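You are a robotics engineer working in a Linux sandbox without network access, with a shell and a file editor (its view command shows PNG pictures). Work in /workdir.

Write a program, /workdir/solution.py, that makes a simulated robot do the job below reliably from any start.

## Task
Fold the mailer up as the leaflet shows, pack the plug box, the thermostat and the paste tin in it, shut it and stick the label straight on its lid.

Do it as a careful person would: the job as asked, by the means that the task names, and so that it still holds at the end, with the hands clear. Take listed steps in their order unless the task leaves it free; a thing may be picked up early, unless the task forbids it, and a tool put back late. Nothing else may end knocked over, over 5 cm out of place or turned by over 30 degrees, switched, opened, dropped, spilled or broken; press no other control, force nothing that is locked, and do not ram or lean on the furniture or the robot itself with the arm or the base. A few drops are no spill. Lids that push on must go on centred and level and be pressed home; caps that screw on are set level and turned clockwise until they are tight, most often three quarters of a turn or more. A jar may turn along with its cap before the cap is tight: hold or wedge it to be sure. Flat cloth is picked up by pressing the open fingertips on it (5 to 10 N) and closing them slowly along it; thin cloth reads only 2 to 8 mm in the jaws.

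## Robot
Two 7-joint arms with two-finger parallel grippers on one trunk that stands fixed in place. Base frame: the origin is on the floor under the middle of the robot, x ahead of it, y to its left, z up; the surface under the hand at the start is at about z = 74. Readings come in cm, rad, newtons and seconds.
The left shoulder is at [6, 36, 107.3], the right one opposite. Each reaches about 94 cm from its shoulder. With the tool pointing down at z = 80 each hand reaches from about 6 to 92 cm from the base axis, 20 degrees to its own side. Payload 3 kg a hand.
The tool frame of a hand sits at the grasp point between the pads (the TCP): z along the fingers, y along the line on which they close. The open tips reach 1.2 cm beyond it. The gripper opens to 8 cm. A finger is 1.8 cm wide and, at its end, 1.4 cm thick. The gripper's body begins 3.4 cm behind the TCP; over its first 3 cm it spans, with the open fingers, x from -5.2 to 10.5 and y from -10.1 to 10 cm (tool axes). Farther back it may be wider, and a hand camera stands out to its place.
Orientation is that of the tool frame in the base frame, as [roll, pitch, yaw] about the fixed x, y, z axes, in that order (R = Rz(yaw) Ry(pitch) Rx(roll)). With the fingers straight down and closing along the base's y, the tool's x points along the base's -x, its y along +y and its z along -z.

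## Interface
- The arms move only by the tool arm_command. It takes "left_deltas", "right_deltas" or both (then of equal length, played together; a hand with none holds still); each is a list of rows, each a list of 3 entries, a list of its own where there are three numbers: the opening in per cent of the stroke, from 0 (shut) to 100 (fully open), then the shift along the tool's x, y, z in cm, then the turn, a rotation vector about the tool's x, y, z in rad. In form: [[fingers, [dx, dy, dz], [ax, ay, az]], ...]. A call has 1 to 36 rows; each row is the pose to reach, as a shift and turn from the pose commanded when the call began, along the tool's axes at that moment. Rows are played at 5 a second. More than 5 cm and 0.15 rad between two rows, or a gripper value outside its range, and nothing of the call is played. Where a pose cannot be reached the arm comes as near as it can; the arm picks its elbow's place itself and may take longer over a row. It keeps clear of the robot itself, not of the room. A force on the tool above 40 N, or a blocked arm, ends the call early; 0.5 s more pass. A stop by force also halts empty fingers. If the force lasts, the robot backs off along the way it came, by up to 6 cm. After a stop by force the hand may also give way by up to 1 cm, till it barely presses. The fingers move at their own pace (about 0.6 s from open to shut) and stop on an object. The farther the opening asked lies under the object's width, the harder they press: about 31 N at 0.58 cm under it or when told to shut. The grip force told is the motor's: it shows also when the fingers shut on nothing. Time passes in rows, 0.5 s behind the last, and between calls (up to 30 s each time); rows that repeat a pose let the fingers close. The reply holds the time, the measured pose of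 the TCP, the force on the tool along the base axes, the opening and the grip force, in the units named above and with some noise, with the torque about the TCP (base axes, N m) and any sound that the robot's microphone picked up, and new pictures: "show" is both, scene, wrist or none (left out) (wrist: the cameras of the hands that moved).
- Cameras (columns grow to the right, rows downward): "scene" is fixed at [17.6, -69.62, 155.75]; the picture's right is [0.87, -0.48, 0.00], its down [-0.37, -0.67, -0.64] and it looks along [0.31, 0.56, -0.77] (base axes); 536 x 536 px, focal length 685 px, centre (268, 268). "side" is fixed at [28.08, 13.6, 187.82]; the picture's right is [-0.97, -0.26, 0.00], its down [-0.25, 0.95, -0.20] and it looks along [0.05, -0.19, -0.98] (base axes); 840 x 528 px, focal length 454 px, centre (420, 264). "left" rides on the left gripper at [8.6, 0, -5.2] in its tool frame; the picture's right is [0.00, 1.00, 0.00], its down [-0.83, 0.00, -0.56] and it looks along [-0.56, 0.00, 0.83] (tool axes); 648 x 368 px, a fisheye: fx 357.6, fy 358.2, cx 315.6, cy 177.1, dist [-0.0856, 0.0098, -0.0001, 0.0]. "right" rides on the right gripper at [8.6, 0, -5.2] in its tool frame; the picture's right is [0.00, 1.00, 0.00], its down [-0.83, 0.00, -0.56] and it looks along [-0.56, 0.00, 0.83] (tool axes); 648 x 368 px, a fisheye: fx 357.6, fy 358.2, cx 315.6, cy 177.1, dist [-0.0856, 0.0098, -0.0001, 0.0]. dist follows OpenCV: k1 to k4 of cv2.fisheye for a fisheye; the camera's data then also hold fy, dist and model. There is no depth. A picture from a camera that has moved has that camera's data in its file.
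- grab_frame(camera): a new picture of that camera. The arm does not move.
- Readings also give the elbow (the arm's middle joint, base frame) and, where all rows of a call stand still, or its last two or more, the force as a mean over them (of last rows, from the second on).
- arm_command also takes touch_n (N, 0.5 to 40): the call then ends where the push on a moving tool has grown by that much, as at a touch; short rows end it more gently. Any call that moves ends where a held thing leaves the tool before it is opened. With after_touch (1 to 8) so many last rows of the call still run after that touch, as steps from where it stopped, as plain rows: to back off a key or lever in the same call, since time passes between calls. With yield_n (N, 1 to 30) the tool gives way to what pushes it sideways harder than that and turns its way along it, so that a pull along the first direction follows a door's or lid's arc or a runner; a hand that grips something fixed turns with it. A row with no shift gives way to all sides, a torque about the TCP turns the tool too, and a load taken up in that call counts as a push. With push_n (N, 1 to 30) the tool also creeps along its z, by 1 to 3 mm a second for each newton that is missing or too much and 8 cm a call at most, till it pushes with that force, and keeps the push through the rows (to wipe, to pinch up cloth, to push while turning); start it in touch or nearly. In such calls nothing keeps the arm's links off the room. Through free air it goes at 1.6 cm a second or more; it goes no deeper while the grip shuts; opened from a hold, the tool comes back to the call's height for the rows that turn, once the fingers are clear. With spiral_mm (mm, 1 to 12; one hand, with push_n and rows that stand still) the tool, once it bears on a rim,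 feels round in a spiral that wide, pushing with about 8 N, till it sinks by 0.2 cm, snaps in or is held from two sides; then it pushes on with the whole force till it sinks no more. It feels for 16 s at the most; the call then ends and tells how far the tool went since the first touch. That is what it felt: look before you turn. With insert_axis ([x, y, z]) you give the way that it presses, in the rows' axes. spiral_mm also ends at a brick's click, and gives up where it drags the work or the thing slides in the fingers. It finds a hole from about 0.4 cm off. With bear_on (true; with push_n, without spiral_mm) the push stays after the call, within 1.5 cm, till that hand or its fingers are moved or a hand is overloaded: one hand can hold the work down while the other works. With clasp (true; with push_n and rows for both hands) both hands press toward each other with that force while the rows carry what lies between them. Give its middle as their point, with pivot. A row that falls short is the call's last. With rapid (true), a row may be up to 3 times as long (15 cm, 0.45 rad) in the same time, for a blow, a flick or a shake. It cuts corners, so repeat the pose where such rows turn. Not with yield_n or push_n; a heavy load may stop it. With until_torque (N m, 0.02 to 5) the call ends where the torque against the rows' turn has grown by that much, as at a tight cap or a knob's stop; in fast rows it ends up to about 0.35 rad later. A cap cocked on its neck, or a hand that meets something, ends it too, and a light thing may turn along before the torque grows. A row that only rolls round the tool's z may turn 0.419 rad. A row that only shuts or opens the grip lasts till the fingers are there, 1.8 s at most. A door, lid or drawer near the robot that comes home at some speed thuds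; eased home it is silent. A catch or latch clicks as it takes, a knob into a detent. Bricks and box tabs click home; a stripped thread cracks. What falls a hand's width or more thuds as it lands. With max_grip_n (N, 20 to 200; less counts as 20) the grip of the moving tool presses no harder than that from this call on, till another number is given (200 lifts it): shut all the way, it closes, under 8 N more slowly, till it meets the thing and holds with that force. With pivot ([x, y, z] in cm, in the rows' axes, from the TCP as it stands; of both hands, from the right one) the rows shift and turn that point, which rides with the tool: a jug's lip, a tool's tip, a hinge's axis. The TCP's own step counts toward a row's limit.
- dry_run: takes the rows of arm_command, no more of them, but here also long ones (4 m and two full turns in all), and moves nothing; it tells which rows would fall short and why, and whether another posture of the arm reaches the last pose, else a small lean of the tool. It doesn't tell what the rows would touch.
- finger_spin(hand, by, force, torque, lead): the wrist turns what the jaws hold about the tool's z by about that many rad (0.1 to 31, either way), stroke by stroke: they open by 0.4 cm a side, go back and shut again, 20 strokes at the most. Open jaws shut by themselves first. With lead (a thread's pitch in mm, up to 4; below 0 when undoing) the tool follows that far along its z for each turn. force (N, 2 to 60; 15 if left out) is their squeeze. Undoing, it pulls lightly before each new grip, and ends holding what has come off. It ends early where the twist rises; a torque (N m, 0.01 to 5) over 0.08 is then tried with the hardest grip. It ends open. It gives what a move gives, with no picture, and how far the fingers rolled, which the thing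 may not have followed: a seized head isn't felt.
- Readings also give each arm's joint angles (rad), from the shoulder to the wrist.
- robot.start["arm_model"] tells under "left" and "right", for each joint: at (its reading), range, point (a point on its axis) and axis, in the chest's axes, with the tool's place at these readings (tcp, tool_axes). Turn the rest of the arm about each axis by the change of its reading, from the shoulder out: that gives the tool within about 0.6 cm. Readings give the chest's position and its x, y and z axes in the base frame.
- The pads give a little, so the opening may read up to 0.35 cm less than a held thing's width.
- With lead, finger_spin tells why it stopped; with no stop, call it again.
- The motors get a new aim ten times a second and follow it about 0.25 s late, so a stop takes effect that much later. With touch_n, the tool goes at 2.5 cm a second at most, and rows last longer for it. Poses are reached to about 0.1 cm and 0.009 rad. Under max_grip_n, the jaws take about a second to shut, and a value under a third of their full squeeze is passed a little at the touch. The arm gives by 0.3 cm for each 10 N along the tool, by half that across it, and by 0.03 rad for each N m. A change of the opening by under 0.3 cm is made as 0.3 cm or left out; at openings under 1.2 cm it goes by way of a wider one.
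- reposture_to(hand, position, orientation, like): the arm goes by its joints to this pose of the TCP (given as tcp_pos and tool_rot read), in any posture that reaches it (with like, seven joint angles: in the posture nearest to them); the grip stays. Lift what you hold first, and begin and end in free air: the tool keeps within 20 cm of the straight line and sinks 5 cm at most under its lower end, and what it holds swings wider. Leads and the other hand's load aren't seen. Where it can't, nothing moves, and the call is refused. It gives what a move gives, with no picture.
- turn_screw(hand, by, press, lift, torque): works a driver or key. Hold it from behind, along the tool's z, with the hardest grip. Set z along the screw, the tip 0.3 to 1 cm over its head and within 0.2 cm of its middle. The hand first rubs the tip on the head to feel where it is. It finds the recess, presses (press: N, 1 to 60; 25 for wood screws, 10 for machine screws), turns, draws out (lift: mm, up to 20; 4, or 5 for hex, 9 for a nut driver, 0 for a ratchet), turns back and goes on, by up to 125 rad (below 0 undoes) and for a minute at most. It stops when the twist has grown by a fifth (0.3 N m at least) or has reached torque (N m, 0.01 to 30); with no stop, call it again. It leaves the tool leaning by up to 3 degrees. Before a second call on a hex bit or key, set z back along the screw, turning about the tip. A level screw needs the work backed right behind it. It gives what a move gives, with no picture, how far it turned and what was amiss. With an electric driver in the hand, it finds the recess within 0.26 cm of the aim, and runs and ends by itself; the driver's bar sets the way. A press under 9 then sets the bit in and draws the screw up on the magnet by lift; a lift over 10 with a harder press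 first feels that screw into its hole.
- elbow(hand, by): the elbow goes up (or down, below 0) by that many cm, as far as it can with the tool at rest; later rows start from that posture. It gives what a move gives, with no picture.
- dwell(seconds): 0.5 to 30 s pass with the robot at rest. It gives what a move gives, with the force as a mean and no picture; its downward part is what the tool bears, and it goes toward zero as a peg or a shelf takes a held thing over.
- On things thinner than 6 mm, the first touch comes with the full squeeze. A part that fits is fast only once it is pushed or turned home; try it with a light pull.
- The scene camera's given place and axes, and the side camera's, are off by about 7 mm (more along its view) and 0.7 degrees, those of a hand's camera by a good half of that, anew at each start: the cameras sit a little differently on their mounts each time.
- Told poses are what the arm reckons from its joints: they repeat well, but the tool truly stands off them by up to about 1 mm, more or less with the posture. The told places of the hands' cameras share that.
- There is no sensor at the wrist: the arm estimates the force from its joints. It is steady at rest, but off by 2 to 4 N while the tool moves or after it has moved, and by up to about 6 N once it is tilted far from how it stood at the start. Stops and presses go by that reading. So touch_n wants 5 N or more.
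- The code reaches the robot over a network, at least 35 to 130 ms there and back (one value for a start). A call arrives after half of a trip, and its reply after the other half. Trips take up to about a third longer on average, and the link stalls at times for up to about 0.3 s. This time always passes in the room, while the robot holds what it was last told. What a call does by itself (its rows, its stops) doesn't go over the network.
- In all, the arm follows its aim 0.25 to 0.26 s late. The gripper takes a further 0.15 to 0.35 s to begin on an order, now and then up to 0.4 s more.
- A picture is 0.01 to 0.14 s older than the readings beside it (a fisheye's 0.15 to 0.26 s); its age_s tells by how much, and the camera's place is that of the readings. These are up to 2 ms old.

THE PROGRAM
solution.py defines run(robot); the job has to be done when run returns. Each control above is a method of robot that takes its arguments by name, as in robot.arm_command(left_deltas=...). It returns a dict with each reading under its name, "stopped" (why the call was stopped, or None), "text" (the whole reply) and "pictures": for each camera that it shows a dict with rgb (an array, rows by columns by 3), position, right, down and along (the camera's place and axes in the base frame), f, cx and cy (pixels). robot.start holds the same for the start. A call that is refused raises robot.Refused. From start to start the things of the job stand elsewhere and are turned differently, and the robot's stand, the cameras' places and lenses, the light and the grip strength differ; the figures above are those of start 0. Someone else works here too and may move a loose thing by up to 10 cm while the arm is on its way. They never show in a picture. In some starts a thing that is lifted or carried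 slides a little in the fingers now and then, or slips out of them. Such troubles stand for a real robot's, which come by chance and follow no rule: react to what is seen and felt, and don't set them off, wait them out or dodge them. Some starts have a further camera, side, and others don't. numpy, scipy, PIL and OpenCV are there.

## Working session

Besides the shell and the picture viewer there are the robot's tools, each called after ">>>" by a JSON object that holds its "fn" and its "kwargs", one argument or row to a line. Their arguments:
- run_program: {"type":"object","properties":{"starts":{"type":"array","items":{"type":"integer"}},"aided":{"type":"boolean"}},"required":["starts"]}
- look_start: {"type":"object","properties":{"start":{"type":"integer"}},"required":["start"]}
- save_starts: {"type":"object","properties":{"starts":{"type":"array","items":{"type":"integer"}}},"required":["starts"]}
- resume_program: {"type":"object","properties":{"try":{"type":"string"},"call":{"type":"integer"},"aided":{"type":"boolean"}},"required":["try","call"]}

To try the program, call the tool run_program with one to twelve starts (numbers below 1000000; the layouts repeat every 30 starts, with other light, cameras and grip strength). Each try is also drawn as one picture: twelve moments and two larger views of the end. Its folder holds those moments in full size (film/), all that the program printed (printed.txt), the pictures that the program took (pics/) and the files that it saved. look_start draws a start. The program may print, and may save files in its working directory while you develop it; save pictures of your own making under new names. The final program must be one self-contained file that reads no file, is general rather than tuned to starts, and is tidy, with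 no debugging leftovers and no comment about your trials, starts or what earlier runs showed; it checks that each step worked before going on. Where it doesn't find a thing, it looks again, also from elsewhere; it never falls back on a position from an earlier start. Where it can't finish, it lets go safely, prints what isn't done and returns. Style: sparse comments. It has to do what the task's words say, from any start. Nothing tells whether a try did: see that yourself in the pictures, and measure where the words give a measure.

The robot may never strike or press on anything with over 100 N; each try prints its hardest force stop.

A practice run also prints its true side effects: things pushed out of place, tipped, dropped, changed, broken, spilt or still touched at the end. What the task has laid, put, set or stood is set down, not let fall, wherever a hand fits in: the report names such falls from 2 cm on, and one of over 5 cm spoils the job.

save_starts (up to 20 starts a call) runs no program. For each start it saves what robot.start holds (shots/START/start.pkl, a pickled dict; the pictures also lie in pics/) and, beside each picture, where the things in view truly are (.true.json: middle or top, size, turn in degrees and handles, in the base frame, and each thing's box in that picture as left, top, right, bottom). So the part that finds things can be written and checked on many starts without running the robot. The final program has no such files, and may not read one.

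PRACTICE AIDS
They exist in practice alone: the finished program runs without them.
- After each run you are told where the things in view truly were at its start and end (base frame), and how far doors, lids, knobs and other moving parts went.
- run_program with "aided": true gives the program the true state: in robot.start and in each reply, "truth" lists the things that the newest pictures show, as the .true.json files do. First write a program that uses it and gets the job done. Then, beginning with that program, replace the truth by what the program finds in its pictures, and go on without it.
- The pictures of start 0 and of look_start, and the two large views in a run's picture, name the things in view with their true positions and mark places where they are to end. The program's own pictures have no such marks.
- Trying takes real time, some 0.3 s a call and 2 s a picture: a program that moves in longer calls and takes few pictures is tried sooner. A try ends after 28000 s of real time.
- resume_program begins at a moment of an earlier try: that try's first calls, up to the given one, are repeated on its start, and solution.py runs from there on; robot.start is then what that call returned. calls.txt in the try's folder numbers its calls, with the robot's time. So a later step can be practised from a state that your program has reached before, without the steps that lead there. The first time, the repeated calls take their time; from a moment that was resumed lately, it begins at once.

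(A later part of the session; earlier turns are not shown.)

>>> {"fn": "run_program", "kwargs": {
  "starts": [97,98,99,100,101,102,103,104,105,106,108,109]
}}

```text
start 97: the program ran to its end; ended at 1251 s after 520 calls; force stops 2, the hardest at 40 N; side effects: none; picture: runs/124_start97/film.png
truly, at the start (base frame, cm): mailer middle [51.9, -0.3, 74.1], turned -131.0 degrees; plug box middle [53.1, 24.5, 74.9], turned -4.0 degrees; mailer inside top [52.2, -0.6, 74.3], turned -131.0 degrees; thermostat middle [41.6, 19.3, 76.2], turned -84.0 degrees; paste tin middle [75.7, 26.8, 75.2], turned -151.0 degrees; label middle [47.0, -32.2, 81.5], turned -105.0 degrees; mailer right lid wing middle [59.1, -20.6, 74.1], turned to 0.0 degrees (shut 90.0, open 0.0); label feeder middle [49.5, -32.9, 77.7], turned -105.0 degrees; mailer right back ear middle [51.2, -15.3, 74.1], turned to 0.0 degrees (shut 90.0, open 0.0); mailer lid middle [66.0, -12.6, 74.1], turned to -0.0 degrees (shut 90.0, open 0.0); mailer tuck flap middle [72.7, -18.4, 74.1], turned to -0.0 degrees (shut 90.0, open 0.0); mailer left front ear middle [52.6, 14.6, 74.1], turned to -0.0 degrees (shut 90.0, open 0.0); mailer back wall middle [59.0, -6.5, 74.1], turned to -0.0 degrees (shut 90.0, open 0.0); mailer left inner wall middle [64.9, 14.6, 74.1], turned to 0.0 degrees (shut 90.0, open 0.0); mailer left wall top middle [62.6, 11.9, 74.1], turned to 0.0 degrees (shut 90.0, open 0.0); mailer left outer wall middle [60.2, 9.2, 74.1], turned to 0.0 degrees (shut 90.0, open 0.0)
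truly, at the end (base frame, cm): mailer middle [50.9, 13.5, 74.1], turned -91.0 degrees; plug box middle [51.4, 16.7, 75.2], turned -1.0 degrees; mailer inside top [51.3, 13.5, 74.3], turned -91.0 degrees; thermostat middle [48.2, 12.0, 76.5], turned -84.0 degrees; paste tin middle [52.8, 10.6, 75.5], turned -153.0 degrees; label middle [51.2, 11.4, 80.6], turned -92.0 degrees; label feeder middle [49.5, -32.9, 77.7], turned -105.0 degrees; mailer left wall top middle [51.1, 22.5, 80.7], turned to 89.9 degrees (shut 90.0, open 0.0); mailer left front ear middle [47.7, 22.6, 77.3], turned to 89.5 degrees (shut 90.0, open 0.0); mailer left outer wall middle [51.1, 22.8, 77.4], turned to 89.6 degrees (shut 90.0, open 0.0); mailer left lid wing middle [51.2, 21.7, 78.0], turned to 89.1 degrees (shut 90.0, open 0.0); mailer left inner wall middle [51.1, 22.1, 77.5], turned to 89.5 degrees (shut 90.0, open 0.0); mailer left back ear middle [54.5, 22.4, 77.2], turned to 89.5 degrees (shut 90.0, open 0.0); mailer lid middle [51.0, 13.5, 80.4], turned to 91.5 degrees (shut 90.0, open 0.0); mailer front wall middle [44.7, 13.6, 77.4], turned to 89.5 degrees (shut 90.0, open 0.0); mailer tuck flap middle [45.1, 13.6, 77.3], turned to 88.1 degrees (shut 90.0, open 0.0)
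truly, parts that move: mailer right lid wing turns from 90 (shut) to 0 (open) degrees: 0 at the start, -0.4 to 150.5 on the way, 89.1 at the end; mailer right back ear turns from 90 (shut) to 0 (open) degrees: 0 at the start, 0 to 140.1 on the way, 89.5 at the end; mailer lid turns from 90 (shut) to 0 (open) degrees: -0 at the start, -27.1 to 91.5 on the way, 91.5 at the end; mailer tuck flap turns from 90 (shut) to 0 (open) degrees: -0 at the start, -0.1 to 120.8 on the way, 88.1 at the end; mailer left front ear turns from 90 (shut) to 0 (open) degrees: -0 at the start, -4.1 to 143.3 on the way, 89.5 at the end; mailer back wall turns from 90 (shut) to 0 (open) degrees: -0 at the start, -0 to 91.1 on the way, 90.6 at the end; mailer left inner wall turns from 90 (shut) to 0 (open) degrees: 0 at the start, 0 to 100.9 on the way, 89.5 at the end; mailer left wall top turns from 90 (shut) to 0 (open) degrees: 0 at the start, 0 to 97.7 on the way, 89.9 at the end
The mailer is folded, packed, shut and labelled.

start 98: the program ran to its end; ended at 1247 s after 526 calls; force stops 1, the hardest at 40 N; side effects: none; picture: runs/124_start98/film.png
truly, at the start (base frame, cm): mailer middle [52.4, -4.0, 74.1], turned -73.0 degrees; plug box middle [42.9, 34.1, 74.9], turned -153.0 degrees; mailer inside top [52.8, -3.9, 74.3], turned -73.0 degrees; thermostat middle [39.9, 24.9, 76.2], turned -169.0 degrees; paste tin middle [61.6, 30.3, 75.2], turned -59.0 degrees; label middle [64.3, -35.7, 81.5], turned -112.0 degrees; mailer right wall top middle [57.2, -19.5, 74.1], turned to 0.0 degrees (shut 90.0, open 0.0); mailer right inner wall middle [58.2, -22.8, 74.1], turned to 0.0 degrees (shut 90.0, open 0.0); mailer right outer wall middle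 [56.1, -16.0, 74.1], turned to 0.0 degrees (shut 90.0, open 0.0); mailer right front ear middle [47.0, -17.9, 74.1], turned to -0.0 degrees (shut 90.0, open 0.0); mailer right back ear middle [64.7, -12.5, 74.1], turned to 0.0 degrees (shut 90.0, open 0.0); label feeder middle [66.7, -36.7, 77.7], turned -112.0 degrees; mailer front wall middle [43.5, -6.8, 74.1], turned to 0.0 degrees (shut 90.0, open 0.0); mailer left inner wall middle [46.6, 14.8, 74.1], turned to 0.0 degrees (shut 90.0, open 0.0); mailer back wall middle [61.4, -1.2, 74.1], turned to -0.0 degrees (shut 90.0, open 0.0); mailer right lid wing middle [73.4, -8.6, 74.1], turned to 0.0 degrees (shut 90.0, open 0.0)
truly, at the end (base frame, cm): mailer middle [51.2, 6.3, 74.1], turned -90.0 degrees; plug box middle [51.6, 9.4, 75.2], turned -180.0 degrees; mailer inside top [51.6, 6.3, 74.3], turned -90.0 degrees; thermostat middle [48.4, 4.7, 76.5], turned -168.0 degrees; paste tin middle [53.2, 3.3, 75.5], turned -60.0 degrees; label middle [51.5, 4.5, 80.7], turned -89.0 degrees; mailer left wall top middle [51.1, 15.3, 80.7], turned to 90.3 degrees (shut 90.0, open 0.0); label feeder middle [66.7, -36.7, 77.7], turned -112.0 degrees; mailer left front ear middle [47.7, 15.3, 77.3], turned to 89.5 degrees (shut 90.0, open 0.0); mailer left outer wall middle [51.1, 15.6, 77.4], turned to 89.6 degrees (shut 90.0, open 0.0); mailer left lid wing middle [51.3, 14.5, 78.1], turned to 89.1 degrees (shut 90.0, open 0.0); mailer left inner wall middle [51.1, 14.9, 77.4], turned to 89.1 degrees (shut 90.0, open 0.0); mailer left back ear middle [54.5, 15.3, 77.3], turned to 89.5 degrees (shut 90.0, open 0.0)
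truly, parts that move: mailer right wall top turns from 90 (shut) to 0 (open) degrees: 0 at the start, 0 to 97.7 on the way, 90.7 at the end; mailer right inner wall turns from 90 (shut) to 0 (open) degrees: 0 at the start, 0 to 100.5 on the way, 88.7 at the end; mailer right outer wall turns from 90 (shut) to 0 (open) degrees: 0 at the start, 0 to 90.4 on the way, 89.6 at the end; mailer right front ear turns from 90 (shut) to 0 (open) degrees: -0 at the start, -7.9 to 142.9 on the way, 89.5 at the end; mailer right back ear turns from 90 (shut) to 0 (open) degrees: 0 at the start, 0 to 139.3 on the way, 89.5 at the end; mailer front wall turns from 90 (shut) to 0 (open) degrees: 0 at the start, 0 to 138.7 on the way, 89.5 at the end; mailer left inner wall turns from 90 (shut) to 0 (open) degrees: 0 at the start, 0 to 99.2 on the way, 89.1 at the end; mailer back wall turns from 90 (shut) to 0 (open) degrees: -0 at the start, -0 to 91.2 on the way, 90.2 at the end
The mailer is folded, packed, shut and labelled.

start 99: the program ran to its end; ended at 1187 s after 507 calls; force stops 1, the hardest at 40 N; side effects: none; picture: runs/124_start99/film.png
truly, at the start (base frame, cm): mailer middle [58.9, 11.3, 74.1], turned -60.0 degrees; plug box middle [51.0, 44.1, 74.9], turned -50.0 degrees; mailer inside top [59.2, 11.5, 74.3], turned -60.0 degrees; thermostat middle [74.9, 40.2, 76.2], turned 169.0 degrees; paste tin middle [61.2, 36.8, 75.2], turned -172.0 degrees; label middle [68.0, -23.1, 81.5], turned -74.0 degrees; mailer left inner wall middle [48.9, 28.3, 74.1], turned to 0.0 degrees (shut 90.0, open 0.0); mailer left wall top middle [50.7, 25.3, 74.1], turned to 0.0 degrees (shut 90.0, open 0.0); mailer front wall middle [50.8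, 6.6, 74.1], turned to 0.0 degrees (shut 90.0, open 0.0); mailer right front ear middle [56.8, -3.5, 74.1], turned to -0.0 degrees (shut 90.0, open 0.0); mailer left outer wall middle [52.5, 22.2, 74.1], turned to 0.0 degrees (shut 90.0, open 0.0); mailer left front ear middle [44.9, 16.8, 74.1], turned to -0.0 degrees (shut 90.0, open 0.0); mailer left back ear middle [60.9, 26.2, 74.1], turned to 0.0 degrees (shut 90.0, open 0.0); mailer right outer wall middle [65.3, 0.5, 74.1], turned to 0.0 degrees (shut 90.0, open 0.0); mailer right wall top middle [67.1, -2.6, 74.1], turned to 0.0 degrees (shut 90.0, open 0.0); mailer right inner wall middle [68.9, -5.7, 74.1], turned to 0.0 degrees (shut 90.0, open 0.0)
truly, at the end (base frame, cm): mailer middle [52.5, 12.7, 74.1], turned -89.0 degrees; plug box middle [52.9, 16.1, 75.2], turned 2.0 degrees; mailer inside top [52.9, 12.7, 74.3], turned -89.0 degrees; thermostat middle [49.8, 11.4, 76.5], turned 170.0 degrees; paste tin middle [54.6, 10.0, 75.5], turned -172.0 degrees; label middle [53.0, 10.9, 80.7], turned -89.0 degrees; mailer left wall top middle [52.4, 21.8, 80.6], turned to 90.4 degrees (shut 90.0, open 0.0); mailer left front ear middle [49.0, 21.7, 77.3], turned to 89.5 degrees (shut 90.0, open 0.0); mailer left outer wall middle [52.4, 22.1, 77.4], turned to 89.6 degrees (shut 90.0, open 0.0); mailer left lid wing middle [52.5, 21.0, 78.1], turned to 89.1 degrees (shut 90.0, open 0.0); mailer left inner wall middle [52.4, 21.4, 77.4], turned to 89.0 degrees (shut 90.0, open 0.0); mailer left back ear middle [55.8, 21.8, 77.2], turned to 89.5 degrees (shut 90.0, open 0.0); mailer lid middle [52.6, 12.7, 80.5], turned to 91.0 degrees (shut 90.0, open 0.0); mailer front wall middle [46.3, 12.7, 77.4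], turned to 89.5 degrees (shut 90.0, open 0.0); mailer tuck flap middle [46.6, 12.7, 77.4], turned to 88.5 degrees (shut 90.0, open 0.0)
truly, parts that move: mailer left inner wall turns from 90 (shut) to 0 (open) degrees: 0 at the start, 0 to 103.2 on the way, 89 at the end; mailer left wall top turns from 90 (shut) to 0 (open) degrees: 0 at the start, 0 to 98.2 on the way, 90.4 at the end; mailer front wall turns from 90 (shut) to 0 (open) degrees: 0 at the start, 0 to 136.4 on the way, 89.5 at the end; mailer right front ear turns from 90 (shut) to 0 (open) degrees: -0 at the start, -3.7 to 142.2 on the way, 89.5 at the end; mailer left outer wall turns from 90 (shut) to 0 (open) degrees: 0 at the start, 0 to 90.4 on the way, 89.6 at the end; mailer left front ear turns from 90 (shut) to 0 (open) degrees: -0 at the start, -3.7 to 142.1 on the way, 89.5 at the end; mailer left back ear turns from 90 (shut) to 0 (open) degrees: 0 at the start, 0 to 136.3 on the way, 89.5 at the end; mailer right outer wall turns from 90 (shut) to 0 (open) degrees: 0 at the start, -0.2 to 90.4 on the way, 89.6 at the end
The mailer is folded, packed, shut and labelled.

start 100: the program ran to its end; ended at 1208 s after 526 calls; force stops 2, the hardest at 40 N; side effects: none; picture: runs/124_start100/film.png
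truly, at the start (base frame, cm): mailer middle [54.4, 13.6, 74.1], turned -79.0 degrees; plug box middle [46.7, 46.3, 74.9], turned 147.0 degrees; mailer inside top [54.8, 13.7, 74.3], turned -79.0 degrees; thermostat middle [71.0, 54.0, 76.2], turned 139.0 degrees; paste tin middle [79.1, 30.5, 75.2], turned 91.0 degrees; label middle [68.0, -19.1, 81.5], turned -87.0 degrees; mailer right inner wall middle [58.0, -5.8, 74.1], turned to 0.0 degrees (shut 90.0, open 0.0); mailer right wall top middle [57.4, -2.3, 74.1], turned to 0.0 degrees (shut 90.0, open 0.0); mailer right outer wall middle [56.7, 1.2, 74.1], turned to 0.0 degrees (shut 90.0, open 0.0); mailer left inner wall middle [50.8, 33.0, 74.1], turned to 0.0 degrees (shut 90.0, open 0.0); mailer right back ear middle [65.7, 3.7, 74.1], turned to 0.0 degrees (shut 90.0, open 0.0); label feeder middle [70.5, -18.9, 77.7], turned -87.0 degrees; mailer right front ear middle [47.5, 0.3, 74.1], turned to -0.0 degrees (shut 90.0, open 0.0); mailer left wall top middle [51.5, 29.5, 74.1], turned to 0.0 degrees (shut 90.0, open 0.0); mailer left front ear middle [43.2, 23.4, 74.1], turned to -0.0 degrees (shut 90.0, open 0.0); mailer left outer wall middle [52.1, 26.0, 74.1], turned to 0.0 degrees (shut 90.0, open 0.0)
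truly, at the end (base frame, cm): mailer middle [50.5, 16.4, 74.1], turned -90.0 degrees; plug box middle [51.0, 19.7, 75.2], turned -180.0 degrees; mailer inside top [50.9, 16.4, 74.3], turned -90.0 degrees; thermostat middle [47.6, 15.0, 76.5], turned 140.0 degrees; paste tin middle [52.6, 13.6, 75.5], turned 91.0 degrees; label middle [50.6, 14.4, 80.6], turned -90.0 degrees; mailer left wall top middle [50.5, 25.5, 80.7], turned to 89.3 degrees (shut 90.0, open 0.0); mailer left front ear middle [47.1, 25.5, 77.3], turned to 89.5 degrees (shut 90.0, open 0.0); mailer left outer wall middle [50.5, 25.8, 77.4], turned to 89.6 degrees (shut 90.0, open 0.0); mailer left lid wing middle [50.6, 24.7, 78.0], turned to 89.1 degrees (shut 90.0, open 0.0); mailer left inner wall middle [50.5, 25.1, 77.5], turned to 90.1 degrees (shut 90.0, open 0.0); mailer left back ear middle [53.9, 25.5, 77.2], turned to 89.5 degrees (shut 90.0, open 0.0); mailer lid middle [50.6, 16.4, 80.4], turned to 91.5 degrees (shut 90.0, open 0.0); mailer front wall middle [44.3, 16.4, 77.4], turned to 89.5 degrees (shut 90.0, open 0.0); mailer tuck flap middle [44.7, 16.4, 77.3], turned to 88.1 degrees (shut 90.0, open 0.0); mailer back wall middle [56.6, 16.4, 77.4], turned to 90.5 degrees (shut 90.0, open 0.0)
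truly, parts that move: mailer right inner wall turns from 90 (shut) to 0 (open) degrees: 0 at the start, -0.1 to 101.6 on the way, 88.8 at the end; mailer right wall top turns from 90 (shut) to 0 (open) degrees: 0 at the start, 0 to 97.7 on the way, 90.5 at the end; mailer right outer wall turns from 90 (shut) to 0 (open) degrees: 0 at the start, -0.1 to 90.4 on the way, 89.6 at the end; mailer left inner wall turns from 90 (shut) to 0 (open) degrees: 0 at the start, 0 to 109.7 on the way, 90.1 at the end; mailer right back ear turns from 90 (shut) to 0 (open) degrees: 0 at the start, 0 to 140.9 on the way, 89.5 at the end; mailer right front ear turns from 90 (shut) to 0 (open) degrees: -0 at the start, -4.6 to 144.7 on the way, 89.5 at the end; mailer left wall top turns from 90 (shut) to 0 (open) degrees: 0 at the start, 0 to 97.6 on the way, 89.3 at the end; mailer left front ear turns from 90 (shut) to 0 (open) degrees: -0 at the start, -4.6 to 142.4 on the way, 89.5 at the end
The mailer is folded, packed, shut and labelled.

start 101: the program ran to its end; ended at 1281 s after 577 calls; force stops 0; side effects: none; picture: runs/124_start101/film.png
truly, at the start (base frame, cm): mailer middle [69.6, 12.1, 74.1], turned 127.0 degrees; plug box middle [53.7, 35.0, 74.9], turned 54.0 degrees; mailer inside top [69.3, 11.8, 74.3], turned 127.0 degrees; thermostat middle [46.1, 22.6, 76.2], turned -25.0 degrees; paste tin middle [67.9, 43.3, 75.2], turned 96.0 degrees; label middle [70.1, -28.5, 81.5], turned -91.0 degrees; mailer tuck flap middle [47.6, -4.4, 74.1], turned to -0.0 degrees (shut 90.0, open 0.0); mailer right inner wall middle [57.8, 27.8, 74.1], turned to 0.0 degrees (shut 90.0, open 0.0); mailer lid middle [54.7, 0.9, 74.1], turned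 to -0.0 degrees (shut 90.0, open 0.0); mailer right wall top middle [59.9, 25.0, 74.1], turned to 0.0 degrees (shut 90.0, open 0.0); mailer left lid wing middle [61.0, -7.7, 74.1], turned to 0.0 degrees (shut 90.0, open 0.0); mailer right lid wing middle [48.3, 9.3, 74.1], turned to 0.0 degrees (shut 90.0, open 0.0); mailer right outer wall middle [62.1, 22.1, 74.1], turned to 0.0 degrees (shut 90.0, open 0.0); mailer right front ear middle [70.0, 27.0, 74.1], turned to -0.0 degrees (shut 90.0, open 0.0); mailer back wall middle [62.1, 6.4, 74.1], turned to -0.0 degrees (shut 90.0, open 0.0); mailer left back ear middle [69.2, -2.9, 74.1], turned to 0.0 degrees (shut 90.0, open 0.0)
truly, at the end (base frame, cm): mailer middle [53.5, 7.0, 74.1], turned -90.0 degrees; plug box middle [54.0, 10.1, 75.2], turned 1.0 degrees; mailer inside top [53.9, 7.0, 74.3], turned -90.0 degrees; thermostat middle [50.8, 5.4, 76.5], turned -25.0 degrees; paste tin middle [55.4, 4.1, 75.5], turned 94.0 degrees; label middle [53.5, 5.0, 80.6], turned -90.0 degrees; mailer left wall top middle [53.5, 16.1, 80.6], turned to 90.9 degrees (shut 90.0, open 0.0); mailer left front ear middle [50.1, 16.1, 77.3], turned to 89.5 degrees (shut 90.0, open 0.0); mailer left outer wall middle [53.5, 16.4, 77.4], turned to 89.6 degrees (shut 90.0, open 0.0); mailer left lid wing middle [53.6, 15.3, 78.0], turned to 89.8 degrees (shut 90.0, open 0.0); mailer left inner wall middle [53.5, 15.7, 77.4], turned to 88.5 degrees (shut 90.0, open 0.0); mailer left back ear middle [56.9, 16.1, 77.2], turned to 89.6 degrees (shut 90.0, open 0.0)
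truly, parts that move: mailer tuck flap turns from 90 (shut) to 0 (open) degrees: -0 at the start, -0 to 121 on the way, 88.1 at the end; mailer right inner wall turns from 90 (shut) to 0 (open) degrees: 0 at the start, 0 to 98.9 on the way, 88.1 at the end; mailer lid turns from 90 (shut) to 0 (open) degrees: -0 at the start, -28.4 to 91.5 on the way, 91.5 at the end; mailer right wall top turns from 90 (shut) to 0 (open) degrees: 0 at the start, 0 to 98.1 on the way, 91.2 at the end; mailer left lid wing turns from 90 (shut) to 0 (open) degrees: 0 at the start, -0.3 to 151.8 on the way, 89.8 at the end; mailer right lid wing turns from 90 (shut) to 0 (open) degrees: 0 at the start, 0 to 146.6 on the way, 89.1 at the end; mailer right outer wall turns from 90 (shut) to 0 (open) degrees: 0 at the start, 0 to 90.4 on the way, 89.6 at the end; mailer right front ear turns from 90 (shut) to 0 (open) degrees: -0 at the start, -4.1 to 141.7 on the way, 89.5 at the end
Stopped (the label was not found). Not done: labelling it.

start 102: the program ran to its end; ended at 1306 s after 559 calls; force stops 0; side effects: none; picture: runs/124_start102/film.png
truly, at the start (base frame, cm): mailer middle [57.7, 12.8, 74.1], turned -144.0 degrees; plug box middle [51.2, 32.0, 74.9], turned -166.0 degrees; mailer inside top [58.0, 12.5, 74.3], turned -144.0 degrees; thermostat middle [61.8, 40.0, 76.2], turned -161.0 degrees; paste tin middle [47.9, 49.8, 75.2], turned -31.0 degrees; label middle [59.8, -26.8, 81.5], turned -106.0 degrees; mailer right back ear middle [53.6, -1.6, 74.1], turned to 0.0 degrees (shut 90.0, open 0.0); mailer right lid wing middle [60.1, -8.6, 74.1], turned to 0.0 degrees (shut 90.0, open 0.0); mailer back wall middle [63.2, 5.2, 74.1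], turned to -0.0 degrees (shut 90.0, open 0.0); mailer lid middle [68.6, -2.3, 74.1], turned to -0.0 degrees (shut 90.0, open 0.0); mailer left front ear middle [61.9, 27.2, 74.1], turned to -0.0 degrees (shut 90.0, open 0.0); mailer right outer wall middle [47.5, 5.4, 74.1], turned to 0.0 degrees (shut 90.0, open 0.0); mailer right wall top middle [44.6, 3.3, 74.1], turned to 0.0 degrees (shut 90.0, open 0.0); mailer front wall middle [52.3, 20.4, 74.1], turned to 0.0 degrees (shut 90.0, open 0.0); mailer right inner wall middle [41.7, 1.3, 74.1], turned to 0.0 degrees (shut 90.0, open 0.0); mailer tuck flap middle [73.8, -9.5, 74.1], turned to -0.0 degrees (shut 90.0, open 0.0)
truly, at the end (base frame, cm): mailer middle [52.9, 17.2, 74.1], turned -90.0 degrees; plug box middle [53.4, 20.4, 75.2], turned 180.0 degrees; mailer inside top [53.3, 17.2, 74.3], turned -90.0 degrees; thermostat middle [50.0, 15.7, 76.5], turned -166.0 degrees; paste tin middle [54.8, 14.3, 75.5], turned -33.0 degrees; label middle [53.1, 15.3, 80.6], turned -91.0 degrees; mailer left wall top middle [53.0, 26.3, 80.6], turned to 90.7 degrees (shut 90.0, open 0.0); mailer left front ear middle [49.6, 26.3, 77.3], turned to 89.5 degrees (shut 90.0, open 0.0); mailer left outer wall middle [53.0, 26.6, 77.4], turned to 89.6 degrees (shut 90.0, open 0.0); mailer left lid wing middle [53.1, 25.5, 78.0], turned to 89.1 degrees (shut 90.0, open 0.0); mailer left inner wall middle [53.0, 25.9, 77.4], turned to 88.7 degrees (shut 90.0, open 0.0); mailer left back ear middle [56.3, 26.2, 77.2], turned to 89.5 degrees (shut 90.0, open 0.0); mailer lid middle [53.0, 17.2, 80.4], turned to 91.5 degrees (shut 90.0, open 0.0); label feeder middle [62.3, -27.5, 77.7], turned -106.0 degrees; mailer front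 wall middle [46.8, 17.3, 77.4], turned to 89.5 degrees (shut 90.0, open 0.0); mailer tuck flap middle [47.1, 17.3, 77.3], turned to 88.1 degrees (shut 90.0, open 0.0)
truly, parts that move: mailer right back ear turns from 90 (shut) to 0 (open) degrees: 0 at the start, 0 to 139.9 on the way, 89.5 at the end; mailer right lid wing turns from 90 (shut) to 0 (open) degrees: 0 at the start, -0.2 to 148.2 on the way, 89.1 at the end; mailer back wall turns from 90 (shut) to 0 (open) degrees: -0 at the start, -0 to 91.1 on the way, 90.6 at the end; mailer lid turns from 90 (shut) to 0 (open) degrees: -0 at the start, -31.5 to 91.5 on the way, 91.5 at the end; mailer left front ear turns from 90 (shut) to 0 (open) degrees: -0 at the start, -0.7 to 141.8 on the way, 89.5 at the end; mailer right outer wall turns from 90 (shut) to 0 (open) degrees: 0 at the start, 0 to 90.4 on the way, 89.6 at the end; mailer right wall top turns from 90 (shut) to 0 (open) degrees: 0 at the start, 0 to 97.8 on the way, 90.8 at the end; mailer front wall turns from 90 (shut) to 0 (open) degrees: 0 at the start, 0 to 134.5 on the way, 89.5 at the end
The mailer is folded, packed, shut and labelled.

start 103: the program ran to its end; ended at 1202 s after 528 calls; force stops 2, the hardest at 40 N; side effects: none; picture: runs/124_start103/film.png
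truly, at the start (base frame, cm): mailer middle [59.2, 5.0, 74.1], turned -65.0 degrees; plug box middle [71.8, 37.7, 74.9], turned 78.0 degrees; mailer inside top [59.5, 5.2, 74.3], turned -65.0 degrees; thermostat middle [63.3, 28.4, 76.2], turned -1.0 degrees; paste tin middle [52.0, 37.8, 75.2], turned 170.0 degrees; label middle [70.8, -22.8, 81.5], turned -56.0 degrees; mailer front wall middle [50.7, 1.0, 74.1], turned to 0.0 degrees (shut 90.0, open 0.0); mailer right front ear middle [55.8, -9.6, 74.1], turned to -0.0 degrees (shut 90.0, open 0.0); mailer right outer wall middle [64.5, -6.4, 74.1], turned to 0.0 degrees (shut 90.0, open 0.0); mailer left front ear middle [45.8, 11.7, 74.1], turned to -0.0 degrees (shut 90.0, open 0.0); mailer right wall top middle [66.0, -9.7, 74.1], turned to 0.0 degrees (shut 90.0, open 0.0); mailer left inner wall middle [50.8, 22.8, 74.1], turned to 0.0 degrees (shut 90.0, open 0.0); mailer right inner wall middle [67.5, -12.9, 74.1], turned to 0.0 degrees (shut 90.0, open 0.0); mailer left outer wall middle [53.8, 16.4, 74.1], turned to 0.0 degrees (shut 90.0, open 0.0); mailer left wall top middle [52.3, 19.6, 74.1], turned to 0.0 degrees (shut 90.0, open 0.0); mailer left back ear middle [62.6, 19.6, 74.1], turned to 0.0 degrees (shut 90.0, open 0.0)
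truly, at the end (base frame, cm): mailer middle [53.4, 11.2, 74.1], turned -92.0 degrees; plug box middle [54.2, 14.3, 75.2], turned -1.0 degrees; mailer inside top [53.8, 11.2, 74.3], turned -92.0 degrees; thermostat middle [50.6, 9.7, 76.5], turned -3.0 degrees; paste tin middle [55.4, 8.3, 75.5], turned 165.0 degrees; label middle [53.6, 9.4, 80.6], turned -92.0 degrees; mailer left wall top middle [53.7, 20.3, 80.7], turned to 89.2 degrees (shut 90.0, open 0.0); mailer left front ear middle [50.3, 20.4, 77.3], turned to 89.5 degrees (shut 90.0, open 0.0); mailer left outer wall middle [53.7, 20.6, 77.4], turned to 89.6 degrees (shut 90.0, open 0.0); mailer left lid wing middle [53.8, 19.5, 78.0], turned to 89.1 degrees (shut 90.0, open 0.0); mailer left inner wall middle [53.7, 19.9, 77.5], turned to 90.2 degrees (shut 90.0, open 0.0); mailer left back ear middle [57.1, 20.1, 77.2], turned to 89.5 degrees (shut 90.0, open 0.0); mailer lid middle [53.5, 11.2, 80.5], turned to 91.5 degrees (shut 90.0, open 0.0); mailer front wall middle [47.2, 11.4, 77.4], turned to 89.5 degrees (shut 90.0, open 0.0); mailer tuck flap middle [47.5, 11.4, 77.3], turned to 88.1 degrees (shut 90.0, open 0.0)
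truly, parts that move: mailer front wall turns from 90 (shut) to 0 (open) degrees: 0 at the start, 0 to 134.1 on the way, 89.5 at the end; mailer right front ear turns from 90 (shut) to 0 (open) degrees: -0 at the start, -0.1 to 144.1 on the way, 89.5 at the end; mailer right outer wall turns from 90 (shut) to 0 (open) degrees: 0 at the start, -0.2 to 90.4 on the way, 89.6 at the end; mailer left front ear turns from 90 (shut) to 0 (open) degrees: -0 at the start, -0.1 to 142.8 on the way, 89.5 at the end; mailer right wall top turns from 90 (shut) to 0 (open) degrees: 0 at the start, 0 to 89.9 on the way, 89.3 at the end; mailer left inner wall turns from 90 (shut) to 0 (open) degrees: 0 at the start, 0 to 109.3 on the way, 90.2 at the end; mailer right inner wall turns from 90 (shut) to 0 (open) degrees: 0 at the start, 0 to 110.8 on the way, 90.1 at the end; mailer left outer wall turns from 90 (shut) to 0 (open) degrees: 0 at the start, 0 to 90.4 on the way, 89.6 at the end
The mailer is folded, packed, shut and labelled.

start 104: the program ran to its end; ended at 1212 s after 540 calls; force stops 1, the hardest at 40 N; side effects: none; picture: runs/124_start104/film.png
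truly, at the start (base frame, cm): mailer middle [51.5, 17.2, 74.1], turned -80.0 degrees; plug box middle [44.7, 52.4, 74.9], turned -94.0 degrees; mailer inside top [51.9, 17.3, 74.3], turned -80.0 degrees; thermostat middle [54.1, 49.8, 76.2], turned 6.0 degrees; paste tin middle [66.9, 38.1, 75.2], turned 41.0 degrees; label middle [47.5, -24.0, 81.5], turned -126.0 degrees; mailer right back ear middle [62.6, 7.2, 74.1], turned to 0.0 degrees (shut 90.0, open 0.0); mailer right inner wall middle [54.7, -2.2, 74.1], turned to 0.0 degrees (shut 90.0, open 0.0); mailer right wall top middle [54.2, 1.2, 74.1], turned to 0.0 degrees (shut 90.0, open 0.0); mailer right outer wall middle [53.6, 4.8, 74.1], turned to 0.0 degrees (shut 90.0, open 0.0); mailer right lid wing middle [71.7, 9.8, 74.1], turned to 0.0 degrees (shut 90.0, open 0.0); mailer right front ear middle [44.3, 4.1, 74.1], turned to -0.0 degrees (shut 90.0, open 0.0); mailer back wall middle [60.8, 18.8, 74.1], turned to -0.0 degrees (shut 90.0, open 0.0); mailer left inner wall middle [48.2, 36.6, 74.1], turned to 0.0 degrees (shut 90.0, open 0.0); mailer left front ear middle [40.4, 27.2, 74.1], turned to -0.0 degrees (shut 90.0, open 0.0); mailer left wall top middle [48.8, 33.2, 74.1], turned to 0.0 degrees (shut 90.0, open 0.0)
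truly, at the end (base frame, cm): mailer middle [50.0, 21.6, 74.1], turned -91.0 degrees; plug box middle [50.5, 24.8, 75.2], turned -179.0 degrees; mailer inside top [50.4, 21.6, 74.3], turned -91.0 degrees; thermostat middle [47.2, 19.9, 76.5], turned 6.0 degrees; paste tin middle [52.0, 18.5, 75.5], turned 39.0 degrees; label middle [50.3, 19.7, 80.7], turned -91.0 degrees; mailer left wall top middle [50.2, 30.6, 80.6], turned to 90.5 degrees (shut 90.0, open 0.0); mailer left front ear middle [46.8, 30.6, 77.3], turned to 89.5 degrees (shut 90.0, open 0.0); mailer left lid wing middle [50.3, 29.8, 78.1], turned to 89.3 degrees (shut 90.0, open 0.0); mailer left outer wall middle [50.2, 30.9, 77.4], turned to 89.6 degrees (shut 90.0, open 0.0); mailer left inner wall middle [50.2, 30.2, 77.4], turned to 88.9 degrees (shut 90.0, open 0.0); mailer left back ear middle [53.6, 30.5, 77.3], turned to 89.5 degrees (shut 90.0, open 0.0); mailer lid middle [50.2, 21.6, 80.5], turned to 91.2 degrees (shut 90.0, open 0.0); label feeder middle [49.5, -25.4, 77.7], turned -125.0 degrees; mailer tuck flap middle [44.2, 21.7, 77.4], turned to 88.4 degrees (shut 90.0, open 0.0); mailer front wall middle [43.9, 21.7, 77.4], turned to 89.5 degrees (shut 90.0, open 0.0)
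truly, parts that move: mailer right back ear turns from 90 (shut) to 0 (open) degrees: 0 at the start, 0 to 140.5 on the way, 89.5 at the end; mailer right inner wall turns from 90 (shut) to 0 (open) degrees: 0 at the start, 0 to 103.2 on the way, 88.6 at the end; mailer right wall top turns from 90 (shut) to 0 (open) degrees: 0 at the start, 0 to 97.4 on the way, 90.8 at the end; mailer right outer wall turns from 90 (shut) to 0 (open) degrees: 0 at the start, 0 to 90.4 on the way, 89.6 at the end; mailer right lid wing turns from 90 (shut) to 0 (open) degrees: 0 at the start, 0 to 148.8 on the way, 89.1 at the end; mailer right front ear turns from 90 (shut) to 0 (open) degrees: -0 at the start, -5 to 143.7 on the way, 89.5 at the end; mailer back wall turns from 90 (shut) to 0 (open) degrees: -0 at the start, -0 to 91.1 on the way, 90.3 at the end; mailer left inner wall turns from 90 (shut) to 0 (open) degrees: 0 at the start, 0 to 101.9 on the way, 88.9 at the end
Stopped (the label was not found). Not done: labelling it.

start 105: the program ran to its end; ended at 1238 s after 530 calls; force stops 2, the hardest at 40 N; side effects: none; picture: runs/124_start105/film.png
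truly, at the start (base frame, cm): mailer middle [54.0, -5.3, 74.1], turned -83.0 degrees; plug box middle [47.8, 32.7, 74.9], turned -22.0 degrees; mailer inside top [54.4, -5.3, 74.3], turned -83.0 degrees; thermostat middle [82.0, 23.6, 76.2], turned 160.0 degrees; paste tin middle [58.5, 25.8, 75.2], turned 167.0 degrees; label middle [64.7, -35.7, 81.5], turned -121.0 degrees; mailer left inner wall middle [51.6, 14.3, 74.1], turned to 0.0 degrees (shut 90.0, open 0.0); mailer left wall top middle [52.1, 10.8, 74.1], turned to 0.0 degrees (shut 90.0, open 0.0); mailer right back ear middle [64.6, -15.9, 74.1], turned to 0.0 degrees (shut 90.0, open 0.0); mailer right wall top middle [56.0, -21.4, 74.1], turned to 0.0 degrees (shut 90.0, open 0.0); mailer right outer wall middle [55.5, -17.8, 74.1], turned to 0.0 degrees (shut 90.0, open 0.0); mailer right inner wall middle [56.4, -24.9, 74.1], turned to 0.0 degrees (shut 90.0, open 0.0); mailer left outer wall middle [52.5, 7.2, 74.1], turned to 0.0 degrees (shut 90.0, open 0.0); mailer left back ear middle [61.8, 7.5, 74.1], turned to 0.0 degrees (shut 90.0, open 0.0); label feeder middle [66.9, -37.0, 77.7], turned -121.0 degrees; mailer right lid wing middle [73.9, -13.6, 74.1], turned to 0.0 degrees (shut 90.0, open 0.0)
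truly, at the end (base frame, cm): mailer middle [51.5, 6.5, 74.1], turned -90.0 degrees; plug box middle [51.9, 9.6, 75.2], turned 0.0 degrees; mailer inside top [51.9, 6.5, 74.3], turned -90.0 degrees; thermostat middle [48.7, 4.9, 76.5], turned 162.0 degrees; paste tin middle [53.4, 3.5, 75.5], turned 166.0 degrees; label middle [51.9, 4.5, 80.8], turned -90.0 degrees; mailer left wall top middle [51.4, 15.5, 80.7], turned to 88.9 degrees (shut 90.0, open 0.0); label feeder middle [66.9, -37.0, 77.7], turned -121.0 degrees; mailer left front ear middle [48.0, 15.5, 77.3], turned to 89.5 degrees (shut 90.0, open 0.0); mailer left outer wall middle [51.4, 15.9, 77.4], turned to 89.6 degrees (shut 90.0, open 0.0); mailer left lid wing middle [51.5, 14.7, 78.1], turned to 89.0 degrees (shut 90.0, open 0.0); mailer left inner wall middle [51.4, 15.1, 77.5], turned to 90.5 degrees (shut 90.0, open 0.0); mailer left back ear middle [54.8, 15.5, 77.2], turned to 89.5 degrees (shut 90.0, open 0.0)
truly, parts that move: mailer left inner wall turns from 90 (shut) to 0 (open) degrees: 0 at the start, 0 to 107.4 on the way, 90.5 at the end; mailer left wall top turns from 90 (shut) to 0 (open) degrees: 0 at the start, -0.1 to 96.5 on the way, 88.9 at the end; mailer right back ear turns from 90 (shut) to 0 (open) degrees: 0 at the start, 0 to 139.8 on the way, 89.5 at the end; mailer right wall top turns from 90 (shut) to 0 (open) degrees: 0 at the start, 0 to 98.1 on the way, 90.8 at the end; mailer right outer wall turns from 90 (shut) to 0 (open) degrees: 0 at the start, 0 to 90.4 on the way, 89.6 at the end; mailer right inner wall turns from 90 (shut) to 0 (open) degrees: 0 at the start, 0 to 104 on the way, 88.6 at the end; mailer left outer wall turns from 90 (shut) to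 0 (open) degrees: 0 at the start, 0 to 90.4 on the way, 89.6 at the end; mailer left back ear turns from 90 (shut) to 0 (open) degrees: 0 at the start, 0 to 137.9 on the way, 89.5 at the end
Stopped (the label was not found). Not done: labelling it.

start 106: the program ran to its end; ended at 1229 s after 530 calls; force stops 1, the hardest at 40 N; side effects: none; picture: runs/124_start106/film.png
truly, at the start (base frame, cm): mailer middle [51.2, 4.1, 74.1], turned -101.0 degrees; plug box middle [51.7, 35.8, 74.9], turned 155.0 degrees; mailer inside top [51.6, 4.1, 74.3], turned -101.0 degrees; thermostat middle [74.6, 27.9, 76.2], turned 159.0 degrees; paste tin middle [50.9, 51.5, 75.2], turned 101.0 degrees; label middle [66.2, -21.6, 81.5], turned -102.0 degrees; label feeder middle [68.8, -22.2, 77.7], turned -102.0 degrees; mailer right back ear middle [58.0, -9.2, 74.1], turned to 0.0 degrees (shut 90.0, open 0.0); mailer right lid wing middle [67.5, -9.9, 74.1], turned to 0.0 degrees (shut 90.0, open 0.0); mailer right wall top middle [48.1, -11.8, 74.1], turned to 0.0 degrees (shut 90.0, open 0.0); mailer right inner wall middle [47.4, -15.2, 74.1], turned to 0.0 degrees (shut 90.0, open 0.0); mailer right outer wall middle [48.8, -8.2, 74.1], turned to 0.0 degrees (shut 90.0, open 0.0); mailer lid middle [69.5, 0.6, 74.1], turned to -0.0 degrees (shut 90.0, open 0.0); mailer back wall middle [60.4, 2.3, 74.1], turned to -0.0 degrees (shut 90.0, open 0.0); mailer tuck flap middle [78.2, -1.1, 74.1], turned to -0.0 degrees (shut 90.0, open 0.0); mailer left inner wall middle [54.9, 23.5, 74.1], turned to 0.0 degrees (shut 90.0, open 0.0)
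truly, at the end (base frame, cm): mailer middle [52.5, 15.8, 74.1], turned -88.0 degrees; plug box middle [52.8, 19.0, 75.2], turned -177.0 degrees; mailer inside top [52.9, 15.8, 74.3], turned -88.0 degrees; thermostat middle [49.8, 14.1, 76.5], turned 162.0 degrees; paste tin middle [54.7, 13.0, 75.5], turned 103.0 degrees; label middle [52.4, 13.8, 80.6], turned -88.0 degrees; mailer left wall top middle [52.2, 24.8, 80.6], turned to 91.2 degrees (shut 90.0, open 0.0); mailer left front ear middle [48.7, 24.6, 77.3], turned to 89.5 degrees (shut 90.0, open 0.0); mailer left outer wall middle [52.2, 25.1, 77.4], turned to 89.6 degrees (shut 90.0, open 0.0); mailer left lid wing middle [52.3, 24.0, 78.0], turned to 89.6 degrees (shut 90.0, open 0.0); mailer left inner wall middle [52.2, 24.4, 77.4], turned to 88.2 degrees (shut 90.0, open 0.0); mailer left back ear middle [55.5, 24.9, 77.2], turned to 89.6 degrees (shut 90.0, open 0.0); mailer lid middle [52.6, 15.8, 80.4], turned to 91.5 degrees (shut 90.0, open 0.0); mailer front wall middle [46.4, 15.5, 77.4], turned to 89.4 degrees (shut 90.0, open 0.0); mailer back wall middle [58.7, 16.0, 77.4], turned to 90.7 degrees (shut 90.0, open 0.0)
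truly, parts that move: mailer right back ear turns from 90 (shut) to 0 (open) degrees: 0 at the start, 0 to 141 on the way, 89.6 at the end; mailer right lid wing turns from 90 (shut) to 0 (open) degrees: 0 at the start, 0 to 144.1 on the way, 89.1 at the end; mailer right wall top turns from 90 (shut) to 0 (open) degrees: 0 at the start, 0 to 97.9 on the way, 94 at the end; mailer right inner wall turns from 90 (shut) to 0 (open) degrees: 0 at the start, 0 to 94.3 on the way, 85.4 at the end; mailer right outer wall turns from 90 (shut) to 0 (open) degrees: 0 at the start, -0.2 to 90.4 on the way, 89.6 at the end; mailer lid turns from 90 (shut) to 0 (open) degrees: -0 at the start, -26.8 to 91.5 on the way, 91.5 at the end; mailer back wall turns from 90 (shut) to 0 (open) degrees: -0 at the start, -0 to 91.2 on the way, 90.7 at the end; mailer tuck flap turns from 90 (shut) to 0 (open) degrees: -0 at the start, -0.4 to 120 on the way, 88.1 at the end
The mailer is folded, packed, shut and labelled.

start 108: the program ran to its end; ended at 1345 s after 603 calls; force stops 1, the hardest at 40 N; side effects: none; picture: runs/124_start108/film.png
truly, at the start (base frame, cm): mailer middle [56.1, 9.4, 74.1], turned 133.0 degrees; plug box middle [45.2, 37.1, 74.9], turned -75.0 degrees; mailer inside top [55.8, 9.2, 74.3], turned 133.0 degrees; thermostat middle [71.9, 34.0, 76.2], turned 99.0 degrees; paste tin middle [53.9, 32.9, 75.2], turned -116.0 degrees; label middle [69.3, -35.1, 81.5], turned -52.0 degrees; mailer left lid wing middle [49.6, -11.1, 74.1], turned to 0.0 degrees (shut 90.0, open 0.0); mailer left back ear middle [57.3, -5.5, 74.1], turned to 0.0 degrees (shut 90.0, open 0.0); mailer lid middle [42.4, -3.3, 74.1], turned to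 -0.0 degrees (shut 90.0, open 0.0); mailer tuck flap middle [35.9, -9.3, 74.1], turned to -0.0 degrees (shut 90.0, open 0.0); mailer back wall middle [49.2, 3.0, 74.1], turned to -0.0 degrees (shut 90.0, open 0.0); mailer left outer wall middle [64.6, 0.2, 74.1], turned to 0.0 degrees (shut 90.0, open 0.0); mailer left wall top middle [67.1, -2.4, 74.1], turned to 0.0 degrees (shut 90.0, open 0.0); mailer left inner wall middle [69.5, -5.0, 74.1], turned to 0.0 degrees (shut 90.0, open 0.0); mailer right lid wing middle [35.1, 4.5, 74.1], turned to 0.0 degrees (shut 90.0, open 0.0); label feeder middle [71.4, -33.5, 77.7], turned -52.0 degrees
truly, at the end (base frame, cm): mailer middle [50.6, 6.5, 74.1], turned -87.0 degrees; plug box middle [50.8, 9.6, 75.2], turned 3.0 degrees; mailer inside top [51.0, 6.5, 74.3], turned -87.0 degrees; thermostat middle [47.9, 4.9, 76.5], turned 103.0 degrees; paste tin middle [52.8, 3.6, 75.5], turned -114.0 degrees; label middle [50.4, 4.5, 80.6], turned -87.0 degrees; mailer left wall top middle [50.2, 15.5, 80.7], turned to 90.2 degrees (shut 90.0, open 0.0); mailer left front ear middle [46.8, 15.3, 77.3], turned to 89.5 degrees (shut 90.0, open 0.0); mailer left outer wall middle [50.2, 15.8, 77.4], turned to 89.6 degrees (shut 90.0, open 0.0); mailer left lid wing middle [50.3, 14.7, 78.0], turned to 89.1 degrees (shut 90.0, open 0.0); mailer left inner wall middle [50.2, 15.1, 77.4], turned to 89.1 degrees (shut 90.0, open 0.0); mailer left back ear middle [53.6, 15.6, 77.2], turned to 89.6 degrees (shut 90.0, open 0.0); label feeder middle [71.4, -33.5, 77.7], turned -52.0 degrees
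truly, parts that move: mailer left lid wing turns from 90 (shut) to 0 (open) degrees: 0 at the start, 0 to 146.5 on the way, 89.1 at the end; mailer left back ear turns from 90 (shut) to 0 (open) degrees: 0 at the start, 0 to 138.9 on the way, 89.6 at the end; mailer lid turns from 90 (shut) to 0 (open) degrees: -0 at the start, -25.7 to 91.5 on the way, 91.5 at the end; mailer tuck flap turns from 90 (shut) to 0 (open) degrees: -0 at the start, -0.7 to 123.7 on the way, 88.1 at the end; mailer back wall turns from 90 (shut) to 0 (open) degrees: -0 at the start, -0 to 91 on the way, 90.7 at the end; mailer left outer wall turns from 90 (shut) to 0 (open) degrees: 0 at the start, 0 to 90.4 on the way, 89.6 at the end; mailer left wall top turns from 90 (shut) to 0 (open) degrees: 0 at the start, 0 to 97.3 on the way, 90.2 at the end; mailer left inner wall turns from 90 (shut) to 0 (open) degrees: 0 at the start, 0 to 100.7 on the way, 89.1 at the end
The mailer is folded, packed, shut and labelled.

start 109: the program ran to its end; ended at 1264 s after 539 calls; force stops 0; side effects: none; picture: runs/124_start109/film.png
truly, at the start (base frame, cm): mailer middle [44.8, 2.9, 74.1], turned -119.0 degrees; plug box middle [48.0, 37.7, 74.9], turned -90.0 degrees; mailer inside top [45.2, 2.7, 74.3], turned -119.0 degrees; thermostat middle [44.2, 25.7, 76.2], turned 87.0 degrees; paste tin middle [57.0, 41.9, 75.2], turned -62.0 degrees; label middle [54.5, -37.6, 81.5], turned -71.0 degrees; mailer right lid wing middle [56.0, -15.5, 74.1], turned to 0.0 degrees (shut 90.0, open 0.0); mailer right back ear middle [47.2, -11.9, 74.1], turned to 0.0 degrees (shut 90.0, open 0.0); mailer lid middle [61.1, -6.2, 74.1], turned to -0.0 degrees (shut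 90.0, open 0.0); mailer back wall middle [53.1, -1.7, 74.1], turned to -0.0 degrees (shut 90.0, open 0.0); mailer right outer wall middle [38.7, -8.1, 74.1], turned to 0.0 degrees (shut 90.0, open 0.0); mailer right wall top middle [36.9, -11.2, 74.1], turned to 0.0 degrees (shut 90.0, open 0.0); mailer tuck flap middle [68.8, -10.6, 74.1], turned to -0.0 degrees (shut 90.0, open 0.0); mailer right inner wall middle [35.2, -14.3, 74.1], turned to 0.0 degrees (shut 90.0, open 0.0); label feeder middle [57.0, -36.7, 77.7], turned -71.0 degrees; mailer left lid wing middle [66.4, 3.0, 74.1], turned to 0.0 degrees (shut 90.0, open 0.0)
truly, at the end (base frame, cm): mailer middle [45.1, 6.4, 74.1], turned -92.0 degrees; plug box middle [45.7, 9.5, 75.2], turned 178.0 degrees; mailer inside top [45.5, 6.4, 74.3], turned -92.0 degrees; thermostat middle [42.2, 4.7, 76.5], turned 85.0 degrees; paste tin middle [47.2, 3.2, 75.5], turned -64.0 degrees; label middle [45.3, 4.2, 80.6], turned -93.0 degrees; label feeder middle [56.9, -36.7, 77.7], turned -71.0 degrees; mailer left wall top middle [45.4, 15.4, 80.6], turned to 90.4 degrees (shut 90.0, open 0.0); mailer left outer wall middle [45.4, 15.7, 77.4], turned to 89.6 degrees (shut 90.0, open 0.0); mailer left front ear middle [42.0, 15.5, 77.3], turned to 89.5 degrees (shut 90.0, open 0.0); mailer left lid wing middle [45.5, 14.6, 78.0], turned to 89.1 degrees (shut 90.0, open 0.0); mailer left inner wall middle [45.4, 15.0, 77.4], turned to 89.0 degrees (shut 90.0, open 0.0); mailer left back ear middle [48.8, 15.3, 77.2], turned to 89.6 degrees (shut 90.0, open 0.0)
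truly, parts that move: mailer right lid wing turns from 90 (shut) to 0 (open) degrees: 0 at the start, 0 to 148.4 on the way, 89.1 at the end; mailer right back ear turns from 90 (shut) to 0 (open) degrees: 0 at the start, -0.1 to 138.8 on the way, 89.6 at the end; mailer lid turns from 90 (shut) to 0 (open) degrees: -0 at the start, -26.2 to 91.5 on the way, 91.5 at the end; mailer back wall turns from 90 (shut) to 0 (open) degrees: -0 at the start, -0 to 91.1 on the way, 90.7 at the end; mailer right outer wall turns from 90 (shut) to 0 (open) degrees: 0 at the start, 0 to 90.4 on the way, 89.6 at the end; mailer right wall top turns from 90 (shut) to 0 (open) degrees: 0 at the start, 0 to 97.7 on the way, 90.9 at the end; mailer tuck flap turns from 90 (shut) to 0 (open) degrees: -0 at the start, -0.5 to 120.2 on the way, 88.1 at the end; mailer right inner wall turns from 90 (shut) to 0 (open) degrees: 0 at the start, 0 to 100.4 on the way, 88.4 at the end
The mailer is folded, packed, shut and labelled.
```

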